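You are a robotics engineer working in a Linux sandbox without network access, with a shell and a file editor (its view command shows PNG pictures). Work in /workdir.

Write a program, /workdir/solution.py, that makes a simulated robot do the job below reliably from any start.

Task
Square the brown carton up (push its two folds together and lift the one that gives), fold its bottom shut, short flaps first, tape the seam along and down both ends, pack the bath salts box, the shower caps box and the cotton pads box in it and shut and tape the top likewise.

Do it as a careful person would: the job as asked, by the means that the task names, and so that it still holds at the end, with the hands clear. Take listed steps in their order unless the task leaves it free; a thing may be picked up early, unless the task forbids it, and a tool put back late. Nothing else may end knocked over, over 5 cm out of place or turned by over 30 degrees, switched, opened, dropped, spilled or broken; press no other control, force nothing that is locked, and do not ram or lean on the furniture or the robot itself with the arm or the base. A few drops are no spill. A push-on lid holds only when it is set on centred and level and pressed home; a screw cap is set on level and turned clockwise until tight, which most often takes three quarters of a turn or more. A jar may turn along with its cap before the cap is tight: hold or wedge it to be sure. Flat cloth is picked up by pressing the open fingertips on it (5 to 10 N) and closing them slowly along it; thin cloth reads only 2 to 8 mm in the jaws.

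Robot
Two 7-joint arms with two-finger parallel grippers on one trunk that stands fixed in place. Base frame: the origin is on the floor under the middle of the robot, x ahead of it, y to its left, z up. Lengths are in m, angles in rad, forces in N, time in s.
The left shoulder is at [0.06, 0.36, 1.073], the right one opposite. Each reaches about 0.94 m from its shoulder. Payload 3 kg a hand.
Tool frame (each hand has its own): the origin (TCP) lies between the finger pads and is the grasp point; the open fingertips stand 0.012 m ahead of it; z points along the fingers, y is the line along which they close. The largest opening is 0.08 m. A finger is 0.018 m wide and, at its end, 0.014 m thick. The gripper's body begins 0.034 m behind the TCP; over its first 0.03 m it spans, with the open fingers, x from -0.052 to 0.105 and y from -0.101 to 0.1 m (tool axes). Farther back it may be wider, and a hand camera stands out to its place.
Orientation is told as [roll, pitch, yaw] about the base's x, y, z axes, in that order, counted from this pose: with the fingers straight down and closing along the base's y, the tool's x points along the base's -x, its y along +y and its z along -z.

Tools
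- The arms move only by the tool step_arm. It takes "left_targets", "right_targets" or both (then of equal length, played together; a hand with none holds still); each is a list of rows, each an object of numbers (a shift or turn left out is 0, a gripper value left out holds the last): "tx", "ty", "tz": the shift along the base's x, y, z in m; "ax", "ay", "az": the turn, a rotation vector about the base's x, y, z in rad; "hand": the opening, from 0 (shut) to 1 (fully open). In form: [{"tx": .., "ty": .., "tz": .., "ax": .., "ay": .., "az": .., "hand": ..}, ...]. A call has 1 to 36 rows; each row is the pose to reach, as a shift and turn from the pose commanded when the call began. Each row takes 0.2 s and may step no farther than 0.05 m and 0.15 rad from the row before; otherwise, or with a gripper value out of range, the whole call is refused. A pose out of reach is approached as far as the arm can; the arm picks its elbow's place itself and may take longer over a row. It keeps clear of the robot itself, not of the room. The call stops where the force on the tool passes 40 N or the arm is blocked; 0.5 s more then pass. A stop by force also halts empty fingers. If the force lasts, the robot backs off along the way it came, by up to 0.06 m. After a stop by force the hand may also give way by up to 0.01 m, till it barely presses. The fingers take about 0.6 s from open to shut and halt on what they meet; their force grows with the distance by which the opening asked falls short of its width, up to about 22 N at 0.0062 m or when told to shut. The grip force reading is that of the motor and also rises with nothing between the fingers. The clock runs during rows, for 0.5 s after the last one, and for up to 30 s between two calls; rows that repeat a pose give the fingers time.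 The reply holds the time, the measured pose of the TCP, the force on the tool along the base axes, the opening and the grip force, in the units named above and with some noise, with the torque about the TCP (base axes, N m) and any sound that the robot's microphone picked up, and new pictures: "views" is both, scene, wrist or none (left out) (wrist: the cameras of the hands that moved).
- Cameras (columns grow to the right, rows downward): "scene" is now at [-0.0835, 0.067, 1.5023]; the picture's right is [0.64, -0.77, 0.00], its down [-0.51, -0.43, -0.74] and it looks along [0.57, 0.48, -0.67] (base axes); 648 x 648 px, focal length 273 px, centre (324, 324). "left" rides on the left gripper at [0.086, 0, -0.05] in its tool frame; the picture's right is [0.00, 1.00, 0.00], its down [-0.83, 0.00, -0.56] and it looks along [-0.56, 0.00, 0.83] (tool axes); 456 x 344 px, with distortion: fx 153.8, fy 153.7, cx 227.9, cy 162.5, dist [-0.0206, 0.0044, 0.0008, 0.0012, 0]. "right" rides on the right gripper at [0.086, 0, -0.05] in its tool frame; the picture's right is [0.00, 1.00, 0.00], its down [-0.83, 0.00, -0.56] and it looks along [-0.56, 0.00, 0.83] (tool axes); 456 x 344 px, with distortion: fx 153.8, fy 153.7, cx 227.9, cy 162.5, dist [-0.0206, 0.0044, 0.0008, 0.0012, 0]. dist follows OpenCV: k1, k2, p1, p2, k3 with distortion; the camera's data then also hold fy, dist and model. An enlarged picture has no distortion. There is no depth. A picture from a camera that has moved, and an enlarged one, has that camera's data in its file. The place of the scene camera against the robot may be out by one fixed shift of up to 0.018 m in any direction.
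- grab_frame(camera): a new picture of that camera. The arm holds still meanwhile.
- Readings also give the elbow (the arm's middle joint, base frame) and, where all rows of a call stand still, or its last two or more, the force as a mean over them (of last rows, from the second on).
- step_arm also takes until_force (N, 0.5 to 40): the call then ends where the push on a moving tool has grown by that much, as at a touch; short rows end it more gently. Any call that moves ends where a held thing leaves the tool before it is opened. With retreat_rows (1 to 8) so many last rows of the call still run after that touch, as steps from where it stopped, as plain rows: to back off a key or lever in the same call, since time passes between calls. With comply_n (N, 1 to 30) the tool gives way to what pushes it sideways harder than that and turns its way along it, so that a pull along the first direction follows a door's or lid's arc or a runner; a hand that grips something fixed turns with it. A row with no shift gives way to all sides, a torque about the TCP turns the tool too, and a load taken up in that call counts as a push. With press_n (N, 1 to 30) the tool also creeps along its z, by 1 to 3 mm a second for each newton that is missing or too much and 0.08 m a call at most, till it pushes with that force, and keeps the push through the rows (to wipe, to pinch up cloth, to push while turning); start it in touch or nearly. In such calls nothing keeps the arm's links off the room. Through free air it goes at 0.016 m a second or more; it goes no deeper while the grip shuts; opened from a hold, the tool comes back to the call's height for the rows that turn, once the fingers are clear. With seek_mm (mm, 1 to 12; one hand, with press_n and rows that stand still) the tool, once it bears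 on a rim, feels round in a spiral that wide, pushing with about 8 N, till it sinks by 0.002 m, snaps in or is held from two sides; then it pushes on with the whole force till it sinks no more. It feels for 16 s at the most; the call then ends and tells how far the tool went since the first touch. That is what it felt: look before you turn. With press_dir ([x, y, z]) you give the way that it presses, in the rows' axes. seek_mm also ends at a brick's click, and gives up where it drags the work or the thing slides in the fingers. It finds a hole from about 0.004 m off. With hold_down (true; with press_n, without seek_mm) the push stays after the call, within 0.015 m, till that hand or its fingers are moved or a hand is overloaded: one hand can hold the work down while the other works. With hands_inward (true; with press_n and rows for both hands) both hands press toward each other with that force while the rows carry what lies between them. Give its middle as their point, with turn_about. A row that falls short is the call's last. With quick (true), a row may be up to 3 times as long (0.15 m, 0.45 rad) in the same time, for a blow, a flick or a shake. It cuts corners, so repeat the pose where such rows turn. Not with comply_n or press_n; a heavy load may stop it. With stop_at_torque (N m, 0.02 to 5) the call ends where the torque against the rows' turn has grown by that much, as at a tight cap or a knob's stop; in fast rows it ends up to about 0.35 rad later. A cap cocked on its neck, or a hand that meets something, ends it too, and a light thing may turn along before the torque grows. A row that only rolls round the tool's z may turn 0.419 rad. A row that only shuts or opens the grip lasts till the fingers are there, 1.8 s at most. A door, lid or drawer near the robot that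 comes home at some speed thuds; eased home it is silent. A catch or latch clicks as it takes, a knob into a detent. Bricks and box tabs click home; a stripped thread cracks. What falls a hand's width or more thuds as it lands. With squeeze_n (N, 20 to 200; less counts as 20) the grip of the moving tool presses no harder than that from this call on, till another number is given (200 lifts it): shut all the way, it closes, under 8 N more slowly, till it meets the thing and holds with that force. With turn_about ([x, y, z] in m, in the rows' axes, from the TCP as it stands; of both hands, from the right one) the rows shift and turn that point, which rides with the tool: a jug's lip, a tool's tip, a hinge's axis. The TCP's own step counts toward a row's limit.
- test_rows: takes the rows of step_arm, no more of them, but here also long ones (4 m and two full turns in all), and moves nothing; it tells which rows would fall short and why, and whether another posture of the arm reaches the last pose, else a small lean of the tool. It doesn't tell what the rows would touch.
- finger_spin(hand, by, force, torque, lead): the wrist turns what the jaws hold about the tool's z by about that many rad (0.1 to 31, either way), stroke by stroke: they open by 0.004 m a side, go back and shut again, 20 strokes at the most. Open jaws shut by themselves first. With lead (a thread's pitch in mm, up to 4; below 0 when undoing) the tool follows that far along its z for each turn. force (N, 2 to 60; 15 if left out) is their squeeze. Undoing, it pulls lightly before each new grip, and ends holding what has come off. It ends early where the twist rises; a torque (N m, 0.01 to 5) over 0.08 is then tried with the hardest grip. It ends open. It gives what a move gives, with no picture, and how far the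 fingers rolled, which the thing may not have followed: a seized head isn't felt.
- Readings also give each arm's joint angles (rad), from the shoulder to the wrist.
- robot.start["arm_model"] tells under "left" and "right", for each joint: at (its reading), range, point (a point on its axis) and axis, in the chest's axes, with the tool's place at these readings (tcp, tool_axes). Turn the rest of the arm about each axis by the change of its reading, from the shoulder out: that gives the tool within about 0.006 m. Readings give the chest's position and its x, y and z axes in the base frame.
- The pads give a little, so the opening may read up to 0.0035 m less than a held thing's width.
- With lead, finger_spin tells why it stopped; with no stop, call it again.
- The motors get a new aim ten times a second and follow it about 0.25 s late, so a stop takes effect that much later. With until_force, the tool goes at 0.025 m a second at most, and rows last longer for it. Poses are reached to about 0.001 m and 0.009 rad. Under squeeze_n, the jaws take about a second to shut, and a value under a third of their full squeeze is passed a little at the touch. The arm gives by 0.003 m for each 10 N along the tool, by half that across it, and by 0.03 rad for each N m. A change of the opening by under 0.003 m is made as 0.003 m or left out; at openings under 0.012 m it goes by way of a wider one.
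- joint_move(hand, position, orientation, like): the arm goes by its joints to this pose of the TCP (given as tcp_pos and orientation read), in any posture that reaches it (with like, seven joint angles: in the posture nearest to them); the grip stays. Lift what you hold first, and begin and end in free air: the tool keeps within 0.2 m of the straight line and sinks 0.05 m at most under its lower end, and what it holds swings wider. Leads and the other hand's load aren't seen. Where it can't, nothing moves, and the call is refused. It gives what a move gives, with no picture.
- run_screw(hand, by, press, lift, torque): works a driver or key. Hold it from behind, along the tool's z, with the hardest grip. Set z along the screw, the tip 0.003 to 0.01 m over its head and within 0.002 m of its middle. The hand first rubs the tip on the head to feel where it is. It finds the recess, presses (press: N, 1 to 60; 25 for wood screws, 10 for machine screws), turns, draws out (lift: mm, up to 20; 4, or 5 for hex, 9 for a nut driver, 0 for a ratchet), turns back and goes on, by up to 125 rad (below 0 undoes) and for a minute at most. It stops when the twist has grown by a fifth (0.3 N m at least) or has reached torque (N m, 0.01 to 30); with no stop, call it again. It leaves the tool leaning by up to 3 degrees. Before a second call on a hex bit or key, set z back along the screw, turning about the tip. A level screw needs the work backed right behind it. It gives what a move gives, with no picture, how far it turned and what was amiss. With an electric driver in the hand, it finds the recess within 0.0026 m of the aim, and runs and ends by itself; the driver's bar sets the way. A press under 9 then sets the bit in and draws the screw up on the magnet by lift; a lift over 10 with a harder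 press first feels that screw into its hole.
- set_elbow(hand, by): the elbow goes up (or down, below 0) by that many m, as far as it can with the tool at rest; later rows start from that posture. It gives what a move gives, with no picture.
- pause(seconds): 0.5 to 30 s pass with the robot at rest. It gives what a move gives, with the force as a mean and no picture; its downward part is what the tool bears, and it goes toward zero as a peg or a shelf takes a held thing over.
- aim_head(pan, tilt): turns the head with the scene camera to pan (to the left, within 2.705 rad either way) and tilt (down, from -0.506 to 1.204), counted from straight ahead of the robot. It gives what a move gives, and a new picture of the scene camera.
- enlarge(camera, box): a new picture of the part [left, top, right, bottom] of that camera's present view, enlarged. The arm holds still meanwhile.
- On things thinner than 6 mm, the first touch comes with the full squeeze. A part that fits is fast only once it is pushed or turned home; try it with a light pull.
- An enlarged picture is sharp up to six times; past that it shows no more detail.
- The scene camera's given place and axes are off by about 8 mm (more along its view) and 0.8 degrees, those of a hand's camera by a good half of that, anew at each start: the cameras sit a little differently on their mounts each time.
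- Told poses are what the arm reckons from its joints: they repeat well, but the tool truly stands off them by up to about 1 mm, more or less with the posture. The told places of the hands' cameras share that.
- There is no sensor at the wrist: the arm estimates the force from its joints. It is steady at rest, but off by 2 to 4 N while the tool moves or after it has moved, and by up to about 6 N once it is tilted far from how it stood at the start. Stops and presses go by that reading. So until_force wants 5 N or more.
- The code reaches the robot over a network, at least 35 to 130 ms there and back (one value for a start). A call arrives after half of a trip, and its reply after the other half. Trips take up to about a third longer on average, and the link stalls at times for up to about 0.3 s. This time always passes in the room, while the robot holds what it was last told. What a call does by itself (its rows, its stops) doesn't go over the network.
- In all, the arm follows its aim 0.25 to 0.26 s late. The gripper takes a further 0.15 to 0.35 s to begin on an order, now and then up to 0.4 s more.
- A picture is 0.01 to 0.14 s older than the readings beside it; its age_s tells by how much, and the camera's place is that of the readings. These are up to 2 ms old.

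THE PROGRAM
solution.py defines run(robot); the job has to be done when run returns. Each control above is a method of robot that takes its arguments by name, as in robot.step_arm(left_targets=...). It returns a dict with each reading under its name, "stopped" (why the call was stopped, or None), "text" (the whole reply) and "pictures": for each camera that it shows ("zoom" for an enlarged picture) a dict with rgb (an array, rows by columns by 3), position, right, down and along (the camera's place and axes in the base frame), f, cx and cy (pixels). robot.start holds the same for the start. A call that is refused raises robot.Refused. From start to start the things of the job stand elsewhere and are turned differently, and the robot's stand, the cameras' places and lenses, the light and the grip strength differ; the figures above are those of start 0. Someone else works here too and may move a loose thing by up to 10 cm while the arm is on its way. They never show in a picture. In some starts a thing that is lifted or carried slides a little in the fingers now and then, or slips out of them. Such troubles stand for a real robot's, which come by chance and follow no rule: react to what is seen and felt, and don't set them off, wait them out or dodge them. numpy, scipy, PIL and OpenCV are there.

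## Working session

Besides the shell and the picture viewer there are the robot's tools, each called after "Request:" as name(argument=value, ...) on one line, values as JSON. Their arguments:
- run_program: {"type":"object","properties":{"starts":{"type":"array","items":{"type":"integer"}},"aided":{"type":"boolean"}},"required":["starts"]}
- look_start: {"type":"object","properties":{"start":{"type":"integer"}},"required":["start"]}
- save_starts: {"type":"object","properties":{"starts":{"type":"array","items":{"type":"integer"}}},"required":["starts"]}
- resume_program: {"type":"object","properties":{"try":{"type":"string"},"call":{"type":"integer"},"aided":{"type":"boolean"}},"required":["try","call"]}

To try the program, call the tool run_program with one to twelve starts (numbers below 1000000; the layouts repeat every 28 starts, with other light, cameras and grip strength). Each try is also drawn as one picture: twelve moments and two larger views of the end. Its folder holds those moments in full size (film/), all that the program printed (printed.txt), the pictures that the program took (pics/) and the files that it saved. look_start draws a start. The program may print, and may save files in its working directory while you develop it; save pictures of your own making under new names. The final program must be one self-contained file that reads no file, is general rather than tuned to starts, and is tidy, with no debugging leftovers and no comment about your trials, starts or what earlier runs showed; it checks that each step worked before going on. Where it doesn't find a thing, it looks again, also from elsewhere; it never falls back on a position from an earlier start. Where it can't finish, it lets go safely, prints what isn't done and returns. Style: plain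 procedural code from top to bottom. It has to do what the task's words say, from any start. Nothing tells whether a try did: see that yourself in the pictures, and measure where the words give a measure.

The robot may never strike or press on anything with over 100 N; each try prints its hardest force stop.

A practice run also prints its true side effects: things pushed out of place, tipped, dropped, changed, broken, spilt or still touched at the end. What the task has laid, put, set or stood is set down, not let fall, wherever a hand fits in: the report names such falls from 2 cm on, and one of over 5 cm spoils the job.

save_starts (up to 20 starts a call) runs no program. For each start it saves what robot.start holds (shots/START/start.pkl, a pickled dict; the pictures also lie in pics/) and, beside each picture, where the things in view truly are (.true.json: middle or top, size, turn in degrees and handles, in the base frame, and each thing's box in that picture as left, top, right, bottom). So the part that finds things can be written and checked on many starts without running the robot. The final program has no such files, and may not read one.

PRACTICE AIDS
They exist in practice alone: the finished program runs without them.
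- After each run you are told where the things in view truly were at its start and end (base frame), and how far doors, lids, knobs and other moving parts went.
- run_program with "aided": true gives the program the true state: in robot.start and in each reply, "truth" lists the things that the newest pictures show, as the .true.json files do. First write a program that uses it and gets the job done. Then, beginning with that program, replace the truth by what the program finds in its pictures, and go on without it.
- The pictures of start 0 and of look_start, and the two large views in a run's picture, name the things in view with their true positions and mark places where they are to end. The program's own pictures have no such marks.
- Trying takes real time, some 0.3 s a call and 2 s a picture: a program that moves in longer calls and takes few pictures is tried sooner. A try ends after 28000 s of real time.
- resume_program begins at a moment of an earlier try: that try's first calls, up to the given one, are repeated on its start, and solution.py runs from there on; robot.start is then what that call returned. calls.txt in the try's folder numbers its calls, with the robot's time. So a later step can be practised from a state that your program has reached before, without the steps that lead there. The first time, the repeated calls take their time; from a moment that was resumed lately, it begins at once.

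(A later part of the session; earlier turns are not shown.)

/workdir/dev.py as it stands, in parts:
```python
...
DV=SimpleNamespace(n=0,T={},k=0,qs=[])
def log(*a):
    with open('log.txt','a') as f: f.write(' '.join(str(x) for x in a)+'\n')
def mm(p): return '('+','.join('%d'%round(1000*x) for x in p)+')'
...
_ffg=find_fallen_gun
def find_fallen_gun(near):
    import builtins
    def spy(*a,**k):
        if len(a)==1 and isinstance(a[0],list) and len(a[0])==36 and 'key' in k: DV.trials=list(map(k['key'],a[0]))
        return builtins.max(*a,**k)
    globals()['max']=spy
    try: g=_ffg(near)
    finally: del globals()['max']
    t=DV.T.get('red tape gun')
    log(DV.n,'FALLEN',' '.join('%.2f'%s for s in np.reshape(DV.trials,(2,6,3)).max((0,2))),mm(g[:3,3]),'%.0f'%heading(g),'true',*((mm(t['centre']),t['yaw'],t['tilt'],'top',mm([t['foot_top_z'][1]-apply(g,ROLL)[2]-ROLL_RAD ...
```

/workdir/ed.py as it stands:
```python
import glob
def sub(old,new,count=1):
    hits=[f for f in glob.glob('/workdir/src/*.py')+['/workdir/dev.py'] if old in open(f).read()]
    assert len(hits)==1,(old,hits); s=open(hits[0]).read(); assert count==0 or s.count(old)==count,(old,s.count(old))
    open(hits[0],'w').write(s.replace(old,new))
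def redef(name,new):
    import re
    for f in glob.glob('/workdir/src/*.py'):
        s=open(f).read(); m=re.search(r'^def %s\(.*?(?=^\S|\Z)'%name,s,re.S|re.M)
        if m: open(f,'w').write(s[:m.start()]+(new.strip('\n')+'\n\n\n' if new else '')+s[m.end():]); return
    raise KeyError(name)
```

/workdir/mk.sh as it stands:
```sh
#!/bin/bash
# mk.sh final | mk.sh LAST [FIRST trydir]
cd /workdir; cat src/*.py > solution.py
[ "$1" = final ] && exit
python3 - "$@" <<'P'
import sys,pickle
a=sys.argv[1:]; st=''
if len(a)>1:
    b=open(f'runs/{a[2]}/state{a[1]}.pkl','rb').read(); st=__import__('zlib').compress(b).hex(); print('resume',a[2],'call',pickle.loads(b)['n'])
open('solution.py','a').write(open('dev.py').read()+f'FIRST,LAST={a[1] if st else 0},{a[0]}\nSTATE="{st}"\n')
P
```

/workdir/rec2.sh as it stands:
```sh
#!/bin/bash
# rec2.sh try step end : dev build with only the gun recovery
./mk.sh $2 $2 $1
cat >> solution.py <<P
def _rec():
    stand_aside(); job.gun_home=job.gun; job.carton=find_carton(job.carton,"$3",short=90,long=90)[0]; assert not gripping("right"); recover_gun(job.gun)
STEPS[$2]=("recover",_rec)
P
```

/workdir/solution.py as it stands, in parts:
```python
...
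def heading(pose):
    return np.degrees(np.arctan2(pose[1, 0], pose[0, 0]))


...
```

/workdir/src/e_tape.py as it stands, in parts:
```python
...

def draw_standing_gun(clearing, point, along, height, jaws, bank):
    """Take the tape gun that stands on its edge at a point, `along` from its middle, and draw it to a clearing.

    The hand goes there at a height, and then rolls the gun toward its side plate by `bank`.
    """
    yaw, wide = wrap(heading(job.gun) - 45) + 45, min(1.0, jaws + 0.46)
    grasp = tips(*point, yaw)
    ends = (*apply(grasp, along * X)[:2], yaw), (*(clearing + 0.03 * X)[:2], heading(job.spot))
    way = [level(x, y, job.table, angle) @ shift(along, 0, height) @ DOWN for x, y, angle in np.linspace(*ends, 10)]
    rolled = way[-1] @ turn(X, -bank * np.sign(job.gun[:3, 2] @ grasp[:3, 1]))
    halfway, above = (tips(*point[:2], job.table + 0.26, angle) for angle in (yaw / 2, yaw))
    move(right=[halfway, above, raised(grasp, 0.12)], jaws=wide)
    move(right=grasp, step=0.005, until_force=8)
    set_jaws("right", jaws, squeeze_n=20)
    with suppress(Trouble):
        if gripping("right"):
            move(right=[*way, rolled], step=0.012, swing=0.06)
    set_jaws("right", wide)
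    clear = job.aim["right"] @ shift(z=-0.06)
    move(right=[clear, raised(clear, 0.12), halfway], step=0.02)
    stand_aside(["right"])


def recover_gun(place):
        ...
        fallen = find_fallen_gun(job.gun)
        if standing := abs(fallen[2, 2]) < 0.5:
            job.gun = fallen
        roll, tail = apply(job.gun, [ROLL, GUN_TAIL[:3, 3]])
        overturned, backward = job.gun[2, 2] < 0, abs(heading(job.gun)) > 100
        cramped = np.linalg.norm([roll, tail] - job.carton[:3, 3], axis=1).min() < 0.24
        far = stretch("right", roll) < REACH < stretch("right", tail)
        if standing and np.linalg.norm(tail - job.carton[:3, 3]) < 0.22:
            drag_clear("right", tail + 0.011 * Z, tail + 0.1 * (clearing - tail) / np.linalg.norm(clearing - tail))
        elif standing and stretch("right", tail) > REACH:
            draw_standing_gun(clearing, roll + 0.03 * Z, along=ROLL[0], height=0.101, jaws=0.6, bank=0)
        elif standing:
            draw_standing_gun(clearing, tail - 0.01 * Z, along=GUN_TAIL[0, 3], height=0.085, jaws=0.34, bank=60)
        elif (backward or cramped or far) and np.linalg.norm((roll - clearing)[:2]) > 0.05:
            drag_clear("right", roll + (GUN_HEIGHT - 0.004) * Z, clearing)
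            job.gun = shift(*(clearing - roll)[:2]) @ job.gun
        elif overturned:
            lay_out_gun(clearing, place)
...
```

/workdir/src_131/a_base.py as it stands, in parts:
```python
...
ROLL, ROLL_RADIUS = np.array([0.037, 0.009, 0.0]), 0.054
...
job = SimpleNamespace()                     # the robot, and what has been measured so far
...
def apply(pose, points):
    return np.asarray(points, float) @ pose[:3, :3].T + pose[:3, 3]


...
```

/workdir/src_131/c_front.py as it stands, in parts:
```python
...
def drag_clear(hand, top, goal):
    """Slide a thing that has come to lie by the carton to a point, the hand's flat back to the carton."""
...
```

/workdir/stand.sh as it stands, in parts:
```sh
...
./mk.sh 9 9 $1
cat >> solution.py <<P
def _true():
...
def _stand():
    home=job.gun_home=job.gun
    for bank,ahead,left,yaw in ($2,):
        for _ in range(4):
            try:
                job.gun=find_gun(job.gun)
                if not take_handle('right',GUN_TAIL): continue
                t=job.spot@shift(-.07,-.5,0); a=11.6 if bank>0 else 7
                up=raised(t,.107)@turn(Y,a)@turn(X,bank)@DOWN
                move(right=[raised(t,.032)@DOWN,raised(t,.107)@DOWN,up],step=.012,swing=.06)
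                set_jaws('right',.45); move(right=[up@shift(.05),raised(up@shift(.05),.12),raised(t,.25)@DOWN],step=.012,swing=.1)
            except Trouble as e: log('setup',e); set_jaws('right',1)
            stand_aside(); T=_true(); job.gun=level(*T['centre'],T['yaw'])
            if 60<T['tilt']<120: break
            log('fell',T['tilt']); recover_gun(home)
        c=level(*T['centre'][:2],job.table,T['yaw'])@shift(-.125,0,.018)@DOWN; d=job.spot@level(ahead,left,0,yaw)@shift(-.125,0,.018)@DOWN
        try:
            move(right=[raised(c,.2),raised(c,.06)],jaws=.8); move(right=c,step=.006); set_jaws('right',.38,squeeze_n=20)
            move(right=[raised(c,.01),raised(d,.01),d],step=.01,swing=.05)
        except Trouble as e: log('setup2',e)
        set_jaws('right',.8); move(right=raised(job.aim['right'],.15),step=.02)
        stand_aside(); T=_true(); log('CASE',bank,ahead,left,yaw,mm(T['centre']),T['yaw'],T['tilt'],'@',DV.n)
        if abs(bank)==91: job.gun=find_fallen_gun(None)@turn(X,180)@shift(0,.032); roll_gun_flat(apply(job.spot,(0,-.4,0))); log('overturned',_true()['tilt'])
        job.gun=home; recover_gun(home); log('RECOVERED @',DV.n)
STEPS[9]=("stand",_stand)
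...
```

Request:
resume_program(try="134_start192", call=217, aided=true)

```text
start 192: the program ran to its end; ended at 489 s after 38 calls; force stops 0; side effects: none; picture: runs/138_start192/film.png
truly, at the start (base frame, m): brown carton middle [0.614, -0.174, 0.749], turned -54.0 degrees; bath salts box middle [0.587, 0.235, 0.772], turned 30.0 degrees; brown carton inside top [0.58, -0.199, 0.82], turned -54.0 degrees; shower caps box middle [0.744, 0.204, 0.763], turned -137.0 degrees; cotton pads box middle [0.637, 0.118, 0.774], turned -79.0 degrees; brown carton left bottom flap middle [0.529, -0.192, 0.755], turned to 0.0 degrees (shut 90.0, open 0.0); brown carton front bottom flap middle [0.546, -0.223, 0.749], turned to 0.0 degrees (shut 90.0, open 0.0); brown carton back bottom flap middle [0.628, -0.337, 0.758], turned to 0.0 degrees (shut 90.0, open 0.0); brown carton left wall middle [0.594, -0.146, 0.755], turned to 2.0 degrees (shut 90.0, open 0.0); brown carton back wall middle [0.696, -0.288, 0.758], turned to 178.0 degrees (shut 90.0, open 0.0); brown carton left top flap middle [0.659, -0.099, 0.755], turned to 0.0 degrees (shut 90.0, open 0.0); brown carton front top flap middle [0.682, -0.125, 0.749], turned to 0.0 degrees (shut 90.0, open 0.0); brown carton back top flap middle [0.764, -0.239, 0.758], turned to 0.0 degrees (shut 90.0, open 0.0)
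truly, at the end (base frame, m): brown carton middle [0.615, -0.072, 0.866], turned 0.0 degrees; bath salts box middle [0.489, 0.4, 0.772], turned 0.0 degrees; brown carton inside top [0.615, 0.0, 0.908], turned 0.0 degrees; shower caps box middle [0.599, 0.41, 0.763], turned -180.0 degrees; cotton pads box middle [0.536, 0.3, 0.774], turned 0.0 degrees
truly, parts that move: brown carton left bottom flap turns from 90 (shut) to 0 (open) degrees: 0 at the start, 0 to 94.2 on the way, 94.2 at the end; brown carton front bottom flap turns from 90 (shut) to 0 (open) degrees: 0 at the start, 0 to 49.7 on the way, 49.7 at the end; brown carton back bottom flap turns from 90 (shut) to 0 (open) degrees: 0 at the start, 0 to 44.7 on the way, 44.7 at the end; brown carton left wall turns from 90 (shut) to 0 (open) degrees: 2 at the start, 2 to 87.2 on the way, 87.2 at the end; brown carton back wall turns from 90 (shut) to 0 (open) degrees: 178 at the start, 92.8 to 178 on the way, 92.8 at the end; brown carton left top flap turns from 90 (shut) to 0 (open) degrees: 0 at the start, 0 to 0 on the way, 0 at the end; brown carton front top flap turns from 90 (shut) to 0 (open) degrees: 0 at the start, 0 to 0 on the way, 0 at the end; brown carton back top flap turns from 90 (shut) to 0 (open) degrees: 0 at the start, 0 to 0 on the way, 0 at the end
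```

```bash
cd /workdir && grep -E "FALLEN|FAIL|RECOVERED|^ +\[" runs/138_start192/log.txt | cut -c1-170 | head -16; grep draw_standing runs/138_start192/trace.txt | sed -E 's/L\([^R]*R/R/; s/ w[0-9-]+ b:.*//; s/draw_standing_gun//' | cut -c1-70 | head -14
```

```text
FAIL @186 AttributeError("'types.SimpleNamespace' object has no attribute 'trials'") [('_rec', 1682), ('recover_gun', 1251), ('find_fallen_gun', 1678)] w93 b:94,-,49,44 t
```

```bash
cd /workdir && python3 - <<'E'
import re
new='''def find_fallen_gun(near):
    g=_ffg(near); t=DV.T.get('red tape gun')
    log(DV.n,'FALLEN',mm(g[:3,3]),'%.0f up%.2f'%(heading(g),g[2,2]),'true',*((mm(t['centre']),t['yaw'],t['tilt']) if t else ())); return g
'''
for f in('dev.py','solution.py'):
    s=open(f).read(); a=s.rindex('def find_fallen_gun(near):'); b=s.index('; return g',a)+len('; return g\n')
    open(f,'w').write(s[:a]+new+s[b:])
E
python3 -c "import ast;ast.parse(open('solution.py').read())"
```

```text
(no output)
```

Request:
resume_program(try="134_start192", call=217, aided=true)

```text
start 192: the program ran to its end; ended at 1162 s after 297 calls; force stops 0; side effects: none; picture: runs/139_start192/film.png
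truly, at the start (base frame, m): brown carton middle [0.614, -0.174, 0.749], turned -54.0 degrees; bath salts box middle [0.587, 0.235, 0.772], turned 30.0 degrees; brown carton inside top [0.58, -0.199, 0.82], turned -54.0 degrees; shower caps box middle [0.744, 0.204, 0.763], turned -137.0 degrees; cotton pads box middle [0.637, 0.118, 0.774], turned -79.0 degrees; brown carton left bottom flap middle [0.529, -0.192, 0.755], turned to 0.0 degrees (shut 90.0, open 0.0); brown carton front bottom flap middle [0.546, -0.223, 0.749], turned to 0.0 degrees (shut 90.0, open 0.0); brown carton back bottom flap middle [0.628, -0.337, 0.758], turned to 0.0 degrees (shut 90.0, open 0.0); brown carton left wall middle [0.594, -0.146, 0.755], turned to 2.0 degrees (shut 90.0, open 0.0); brown carton back wall middle [0.696, -0.288, 0.758], turned to 178.0 degrees (shut 90.0, open 0.0); brown carton left top flap middle [0.659, -0.099, 0.755], turned to 0.0 degrees (shut 90.0, open 0.0); brown carton front top flap middle [0.682, -0.125, 0.749], turned to 0.0 degrees (shut 90.0, open 0.0); brown carton back top flap middle [0.764, -0.239, 0.758], turned to 0.0 degrees (shut 90.0, open 0.0)
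truly, at the end (base frame, m): brown carton middle [0.634, -0.069, 0.797], turned 179.0 degrees; bath salts box middle [0.685, 0.002, 0.779], turned 0.0 degrees; shower caps box middle [0.684, 0.007, 0.82], turned 179.0 degrees; cotton pads box middle [0.588, 0.001, 0.781], turned 179.0 degrees; red tape gun middle [0.703, -0.533, 0.776], turned 8.0 degrees; brown carton back top flap middle [0.629, 0.039, 0.845], turned to 90.3 degrees (shut 90.0, open 0.0); brown carton back wall middle [0.629, 0.075, 0.797], turned to 92.8 degrees (shut 90.0, open 0.0)
truly, parts that move: brown carton left bottom flap turns from 90 (shut) to 0 (open) degrees: 0 at the start, 0 to 94.2 on the way, 89.7 at the end; brown carton front bottom flap turns from 90 (shut) to 0 (open) degrees: 0 at the start, 0 to 90.4 on the way, 90 at the end; brown carton back bottom flap turns from 90 (shut) to 0 (open) degrees: 0 at the start, 0 to 90.4 on the way, 90 at the end; brown carton left wall turns from 90 (shut) to 0 (open) degrees: 2 at the start, 2 to 87.2 on the way, 87.2 at the end; brown carton back wall turns from 90 (shut) to 0 (open) degrees: 178 at the start, 92.8 to 178 on the way, 92.8 at the end; brown carton left top flap turns from 90 (shut) to 0 (open) degrees: 0 at the start, 0 to 93.3 on the way, 90 at the end; brown carton front top flap turns from 90 (shut) to 0 (open) degrees: 0 at the start, -64.5 to 90.3 on the way, 90.3 at the end; brown carton back top flap turns from 90 (shut) to 0 (open) degrees: 0 at the start, -88.8 to 90.3 on the way, 90.3 at the end
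```

```bash
cd /workdir && grep -E "FALLEN|FAIL|RECOVERED|^ +\[" runs/139_start192/log.txt | grep -v "heard" | cut -c1-150 | head -14; grep draw_standing runs/139_start192/trace.txt | sed -E 's/L\([^R]*R/R/; s/ w[0-9-]+ b:.*//; s/draw_standing_gun//' | cut -c1-70 | head -12
```

```text
186 FALLEN (768,-224,796) 175 up0.00 true (764,-226,799) 174.0 90
207 FALLEN (681,-397,796) -1 up0.00 true (678,-396,796) -1.0 90
221 FALLEN (666,-377,776) 11 up1.00 true (667,-378,776) 11.0 0
RECOVERED @ 237
   [294] touch
187 :1231 R(731,-221,962) f(0,-1,0) o80.0/0
188 :1232 R(730,-221,842) f(1,-1,1) o80.0/0
189 :1233 R(731,-221,842) f(0,0,0) o54.2/18
190 :1236 R(728,-306,847) f(1,1,-5) o54.1/17
191 :1236 R(717,-401,848) f(1,0,-5) o54.1/18
192 :1237 R(717,-401,847) f(0,-1,0) o80.0/0
193 :1239 R(731,-221,1019) f(0,0,0) o80.0/0
208 :1231 R(554,-394,887) f(0,0,0) o64.0/0
209 :1232 R(555,-394,767) f(-1,0,1) o64.0/0
210 :1233 R(554,-394,767) f(0,-1,1) o34.1/18
211 :1236 R(550,-400,832) f(2,-3,-2) o34.1/18
212 :1237 R(550,-400,832) f(2,-3,0) o64.2/1
```

```bash
cd /workdir; rm -rf src_139; cp -r src src_139; grep -h "for bank,ahead" runs/129_*/solution.py runs/130_*/solution.py; C=$(grep -h "for bank,ahead" runs/129_*/solution.py runs/130_*/solution.py | sed -E 's/.* in \((.*),\):/\1/' | paste -sd,); sed -i 's/roll_gun_flat(apply(job.spot,(0,-.4,0)))/draw_standing_gun(apply(job.spot,(0,-.4,0)),apply(job.gun,GUN_TAIL[:3,3])-.01*Z,-.13,.085,.34,60)/' stand.sh; ./stand.sh 119_start151 "$C"
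```

```text
    for bank,ahead,left,yaw in ((-90,-.105,-.19,-3),(91,0,-.45,0),(90,.05,-.35,100),(-90,.0,-.4,150),(90,.0,-.45,-80),(-90,.1,-.19,0),):
    for bank,ahead,left,yaw in ((-90,.0,-.4,150),(90,.0,-.45,-80),(-90,.12,-.19,0),(90,0,-.3,-30),):
resume 119_start151 call 169
```

Request:
resume_program(try="119_start151", call=169, aided=true)

```text
start 151: the program ran to its end; ended at 1440 s after 740 calls; force stops 0; side effects: none; picture: runs/140_start151/film.png
truly, at the start (base frame, m): bath salts box middle [0.608, -0.138, 0.772], turned 16.0 degrees; brown carton inside top [0.656, -0.31, 0.82], turned -135.0 degrees; shower caps box middle [0.623, -0.012, 0.763], turned 57.0 degrees; cotton pads box middle [0.763, -0.087, 0.774], turned -67.0 degrees; brown carton right bottom flap middle [0.506, -0.407, 0.751], turned to -0.0 degrees (shut 90.0, open 0.0); brown carton back bottom flap middle [0.528, -0.38, 0.758], turned to 0.0 degrees (shut 90.0, open 0.0); brown carton back wall middle [0.587, -0.439, 0.758], turned to 178.0 degrees (shut 90.0, open 0.0); brown carton back top flap middle [0.647, -0.498, 0.758], turned to 0.0 degrees (shut 90.0, open 0.0); brown carton front bottom flap middle [0.626, -0.28, 0.749], turned to 0.0 degrees (shut 90.0, open 0.0); brown carton left bottom flap middle [0.654, -0.258, 0.755], turned to 0.0 degrees (shut 90.0, open 0.0); brown carton left wall middle [0.71, -0.315, 0.755], turned to 2.0 degrees (shut 90.0, open 0.0); red tape gun middle [0.588, -0.716, 0.776], turned 13.0 degrees; brown carton front top flap middle [0.745, -0.398, 0.749], turned to 0.0 degrees (shut 90.0, open 0.0)
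truly, at the end (base frame, m): brown carton middle [0.623, -0.016, 0.866], turned -177.0 degrees; bath salts box middle [0.679, 0.22, 0.772], turned -8.0 degrees; brown carton inside top [0.627, -0.088, 0.908], turned -177.0 degrees; shower caps box middle [0.57, 0.244, 0.763], turned -8.0 degrees; cotton pads box middle [0.79, 0.195, 0.774], turned -8.0 degrees; brown carton back bottom flap middle [0.626, -0.133, 0.937], turned to 49.9 degrees (shut 90.0, open 0.0); brown carton back wall middle [0.627, -0.16, 0.866], turned to 91.7 degrees (shut 90.0, open 0.0); brown carton right bottom flap middle [0.554, -0.093, 0.908], turned to 93.9 degrees (shut 90.0, open 0.0); brown carton right wall middle [0.518, -0.094, 0.866], turned to 88.3 degrees (shut 90.0, open 0.0); red tape gun middle [0.705, -0.29, 0.796], turned -8.0 degrees
truly, parts that move: brown carton right bottom flap turns from 90 (shut) to 0 (open) degrees: -0 at the start, -0 to 155.9 on the way, 93.9 at the end; brown carton back bottom flap turns from 90 (shut) to 0 (open) degrees: 0 at the start, 0 to 87.1 on the way, 49.9 at the end; brown carton back wall turns from 90 (shut) to 0 (open) degrees: 178 at the start, 47 to 178 on the way, 91.7 at the end; brown carton back top flap turns from 90 (shut) to 0 (open) degrees: 0 at the start, 0 to 1.2 on the way, 1.2 at the end; brown carton front bottom flap turns from 90 (shut) to 0 (open) degrees: 0 at the start, 0 to 87.1 on the way, 49.8 at the end; brown carton left bottom flap turns from 90 (shut) to 0 (open) degrees: 0 at the start, 0 to 156.8 on the way, 94.4 at the end; brown carton left wall turns from 90 (shut) to 0 (open) degrees: 2 at the start, 2 to 133 on the way, 88.3 at the end; brown carton front top flap turns from 90 (shut) to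 0 (open) degrees: 0 at the start, 0 to 1 on the way, 1 at the end
```

```bash
cd /workdir && grep -E "CASE|FALLEN.*up-?0.0|FAIL|RECOVERED|overturned" runs/140_*/log.txt | cut -c1-130 | head -34; ./mk.sh final; python3 lint.py | tr '\n' ' '; cp solution.py solution_139.py
```

```text
CASE -90 -0.105 -0.19 -3 (478,-258,788) -13.0 90 @ 196
217 FALLEN (478,-257,788) -13 up0.00 true (478,-258,788) -13.0 90
RECOVERED @ 250
CASE 91 0 -0.45 0 (561,-533,793) -8.0 90 @ 274
281 FALLEN (564,-532,793) -8 up0.00 true (561,-533,793) -8.0 90
overturned 176
RECOVERED @ 327
CASE 90 0.05 -0.35 100 (624,-442,793) 92.0 90 @ 352
387 FALLEN (627,-439,793) 93 up0.00 true (624,-442,793) 92.0 90
RECOVERED @ 419
CASE -90 0.0 -0.4 150 (567,-484,796) 142.0 90 @ 445
480 FALLEN (575,-485,796) 143 up0.00 true (567,-484,796) 142.0 90
RECOVERED @ 512
CASE 90 0.0 -0.45 -80 (561,-534,793) -88.0 90 @ 537
557 FALLEN (566,-535,793) -89 up0.00 true (561,-534,793) -88.0 90
581 FALLEN (568,-550,793) -89 up0.00 true (564,-548,793) -88.0 90
RECOVERED @ 613
CASE -90 0.1 -0.19 0 (696,-290,796) -8.0 90 @ 639
659 FALLEN (702,-288,796) -8 up0.00 true (696,-290,796) -8.0 90
681 FALLEN (701,-288,796) -8 up0.00 true (696,-290,796) -8.0 90
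704 FALLEN (702,-288,796) -8 up0.00 true (696,-290,796) -8.0 90
726 FALLEN (702,-288,796) -7 up0.00 true (697,-290,796) -8.0 90
748 FALLEN (703,-289,796) -8 up0.00 true (698,-290,796) -8.0 90
770 FALLEN (704,-289,796) -7 up0.00 true (699,-290,796) -8.0 90
792 FALLEN (704,-289,796) -8 up0.00 true (699,-290,796) -8.0 90
814 FALLEN (706,-289,796) -8 up0.00 true (700,-290,796) -8.0 90
836 FALLEN (707,-289,796) -7 up0.00 true (701,-290,796) -8.0 90
859 FALLEN (707,-289,796) -7 up0.00 true (702,-291,796) -8.0 90
881 FALLEN (708,-289,796) -7 up0.00 true (702,-291,796) -8.0 90
903 FALLEN (709,-290,796) -8 up0.00 true (704,-290,796) -8.0 90
FAIL @908 Trouble('the tape gun cannot be brought back') [('_stand', 1699), ('recover_gun', 1273)] w92 b:94,93,49,49 t:0,0,1,1 [-0
unused set() undefined set() long [] 1583 lines 
```

```bash
cd /workdir
f(){ sed -E 's/L\([^R]*R/R/; s/ w[0-9-]+ b:.*//' | cut -c1-72; }
awk '$1>=659 && $1<=666' runs/140_start151/trace.txt | f; awk '$1>=682 && $1<=687' runs/140_start151/trace.txt | f; echo 130; grep -E "CASE -90 0.12" -A60 runs/130_start151/log.txt | grep -E "CASE|FALLEN|RECOV" | sed -E 's/FALLEN( -?[0-9.]+){6}//; s/ top.*//' | head -5; grep -c " drag" runs/130_start151/trace.txt; grep " drag:" runs/129_start151/trace.txt | f | head -5; grep " drag:" runs/140_start151/trace.txt | awk '$1<639' | f | head -5
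```

```text
660 drag_clear:769 R(575,-260,986) f(0,-1,1) o64.0/0
661 drag:745 R(575,-260,826) f(1,1,0) o44.0/0
662 drag:746 R(575,-260,802) f(1,1,1) o15.9/0
663 drag:752 R(575,-260,842) f(1,1,0) o15.9/0
664 withdraw:262 R(442,-446,1099) f(0,0,-1) o15.9/0
682 drag_clear:769 R(574,-261,987) f(0,-1,2) o15.9/0
683 drag:745 R(573,-262,826) f(0,0,1) o15.9/0
684 drag:746 R(574,-262,802) f(0,0,2) o15.9/0
685 drag:752 R(573,-262,842) f(0,1,1) o15.9/0
686 withdraw:262 R(442,-445,1099) f(1,1,0) o15.9/0
130
CASE -90 0.12 -0.19 0 (717,-292,796) -8.0 90 @ 366
385  (718,-295,796) -8 true (717,-292,796) -8.0 90
407  (728,-289,796) -10 true (717,-292,796) -8.0 90
427  (740,-360,796) 17 true (735,-357,796) 17.0 90
442  (653,-475,776) 6 true (654,-476,776) 6.0 0
10
```

```bash
cd /workdir && python3 - <<'E'
from ed import *
sub('''            drag_clear("right", tail + 0.011 * Z, tail + 0.1 * (clearing - tail) / np.linalg.norm(clearing - tail))
''','''            top = tail + (0.011 + 0.038 * job.gun[2, 0]) * Z             # the handle slopes up under the fingers
            drag_clear("right", top, tail + 0.1 * (clearing - tail) / np.linalg.norm(clearing - tail))
''')
s=open('stand.sh').read()
if 'bank==92' not in s:
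    s=s.replace("        job.gun=home; recover_gun","        if bank==92: job.gun=find_fallen_gun(None); draw_standing_gun(apply(job.spot,(0,-.4,0)),apply(job.gun,ROLL)+.03*Z,ROLL[0],.101,.6,0); T=_true(); log('BYROLL',mm(T['centre']),T['yaw'],T['tilt'])\n        job.gun=home; recover_gun")
    open('stand.sh','w').write(s)
E
./stand.sh 119_start151 "(-90,.1,-.19,0),(90,.1,-.19,0),(92,.03,-.35,150),(-90,.12,-.19,0),(90,0,-.3,-30)"
```

```text
resume 119_start151 call 169
```

Request:
resume_program(try="119_start151", call=169, aided=true)

```text
start 151: the program ran to its end; ended at 1116 s after 472 calls; force stops 0; side effects: none; picture: runs/141_start151/film.png
truly, at the start (base frame, m): bath salts box middle [0.608, -0.138, 0.772], turned 16.0 degrees; brown carton inside top [0.656, -0.31, 0.82], turned -135.0 degrees; shower caps box middle [0.623, -0.012, 0.763], turned 57.0 degrees; cotton pads box middle [0.763, -0.087, 0.774], turned -67.0 degrees; brown carton right bottom flap middle [0.506, -0.407, 0.751], turned to -0.0 degrees (shut 90.0, open 0.0); brown carton back bottom flap middle [0.528, -0.38, 0.758], turned to 0.0 degrees (shut 90.0, open 0.0); brown carton back wall middle [0.587, -0.439, 0.758], turned to 178.0 degrees (shut 90.0, open 0.0); brown carton back top flap middle [0.647, -0.498, 0.758], turned to 0.0 degrees (shut 90.0, open 0.0); brown carton front bottom flap middle [0.626, -0.28, 0.749], turned to 0.0 degrees (shut 90.0, open 0.0); brown carton left bottom flap middle [0.654, -0.258, 0.755], turned to 0.0 degrees (shut 90.0, open 0.0); brown carton left wall middle [0.71, -0.315, 0.755], turned to 2.0 degrees (shut 90.0, open 0.0); red tape gun middle [0.588, -0.716, 0.776], turned 13.0 degrees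; brown carton front top flap middle [0.745, -0.398, 0.749], turned to 0.0 degrees (shut 90.0, open 0.0)
truly, at the end (base frame, m): brown carton middle [0.623, -0.016, 0.866], turned -177.0 degrees; bath salts box middle [0.679, 0.22, 0.772], turned -8.0 degrees; brown carton inside top [0.627, -0.088, 0.908], turned -177.0 degrees; shower caps box middle [0.57, 0.244, 0.763], turned -8.0 degrees; cotton pads box middle [0.79, 0.195, 0.774], turned -8.0 degrees; brown carton back bottom flap middle [0.626, -0.133, 0.937], turned to 49.9 degrees (shut 90.0, open 0.0); brown carton back wall middle [0.627, -0.16, 0.866], turned to 91.7 degrees (shut 90.0, open 0.0); brown carton right bottom flap middle [0.554, -0.093, 0.908], turned to 93.9 degrees (shut 90.0, open 0.0); brown carton right wall middle [0.518, -0.094, 0.866], turned to 88.3 degrees (shut 90.0, open 0.0); red tape gun middle [0.586, -0.714, 0.776], turned 13.0 degrees
truly, parts that move: brown carton right bottom flap turns from 90 (shut) to 0 (open) degrees: -0 at the start, -0 to 93.9 on the way, 93.9 at the end; brown carton back bottom flap turns from 90 (shut) to 0 (open) degrees: 0 at the start, 0 to 49.9 on the way, 49.9 at the end; brown carton back wall turns from 90 (shut) to 0 (open) degrees: 178 at the start, 91.7 to 178 on the way, 91.7 at the end; brown carton back top flap turns from 90 (shut) to 0 (open) degrees: 0 at the start, 0 to 1.2 on the way, 1.2 at the end; brown carton front bottom flap turns from 90 (shut) to 0 (open) degrees: 0 at the start, 0 to 49.8 on the way, 49.8 at the end; brown carton left bottom flap turns from 90 (shut) to 0 (open) degrees: 0 at the start, 0 to 94.4 on the way, 94.4 at the end; brown carton left wall turns from 90 (shut) to 0 (open) degrees: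 2 at the start, 2 to 88.3 on the way, 88.3 at the end; brown carton front top flap turns from 90 (shut) to 0 (open) degrees: 0 at the start, 0 to 1 on the way, 1 at the end
```

```bash
cd /workdir && grep -E "CASE|FALLEN.*up-?0.0|FAIL|RECOVERED|BYROLL" runs/141_*/log.txt | cut -c1-110 | head -26; ./mk.sh final; python3 lint.py | tr '\n' ' '
```

```text
CASE -90 0.1 -0.19 0 (697,-289,796) -8.0 90 @ 195
215 FALLEN (702,-287,796) -8 up0.00 true (697,-289,796) -8.0 90
234 FALLEN (728,-321,796) 23 up0.00 true (720,-320,796) 22.0 90
RECOVERED @ 265
CASE 90 0.1 -0.19 0 (697,-289,793) -8.0 90 @ 289
308 FALLEN (703,-288,793) -9 up0.00 true (697,-289,793) -8.0 90
332 FALLEN (731,-360,793) 4 up0.00 true (724,-361,793) 4.0 90
RECOVERED @ 364
CASE 92 0.03 -0.35 150 (604,-437,793) 142.0 90 @ 390
406 FALLEN (606,-435,793) 143 up0.00 true (604,-437,793) 142.0 90
BYROLL (600,-484,793) -8.0 90
434 FALLEN (602,-484,793) -9 up0.00 true (600,-484,793) -8.0 90
RECOVERED @ 466
CASE -90 0.12 -0.19 0 (717,-292,796) -8.0 90 @ 492
513 FALLEN (722,-291,796) -8 up0.00 true (717,-292,796) -8.0 90
532 FALLEN (741,-320,796) 20 up0.00 true (733,-320,796) 19.0 90
RECOVERED @ 565
CASE 90 0 -0.3 -30 (582,-386,793) -38.0 90 @ 589
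608 FALLEN (587,-384,793) -38 up0.00 true (582,-386,793) -38.0 90
RECOVERED @ 641
unused set() undefined set() long [] 1584 lines 
```

```bash
cd /workdir && rm -rf src_141; cp -r src src_141; cp solution.py solution_141.py; diff solution_131.py solution.py | grep -c '^>' ; grep -c "DV\.\|_stand\|imwrite\|open(" solution.py
```

```text
32
3
```

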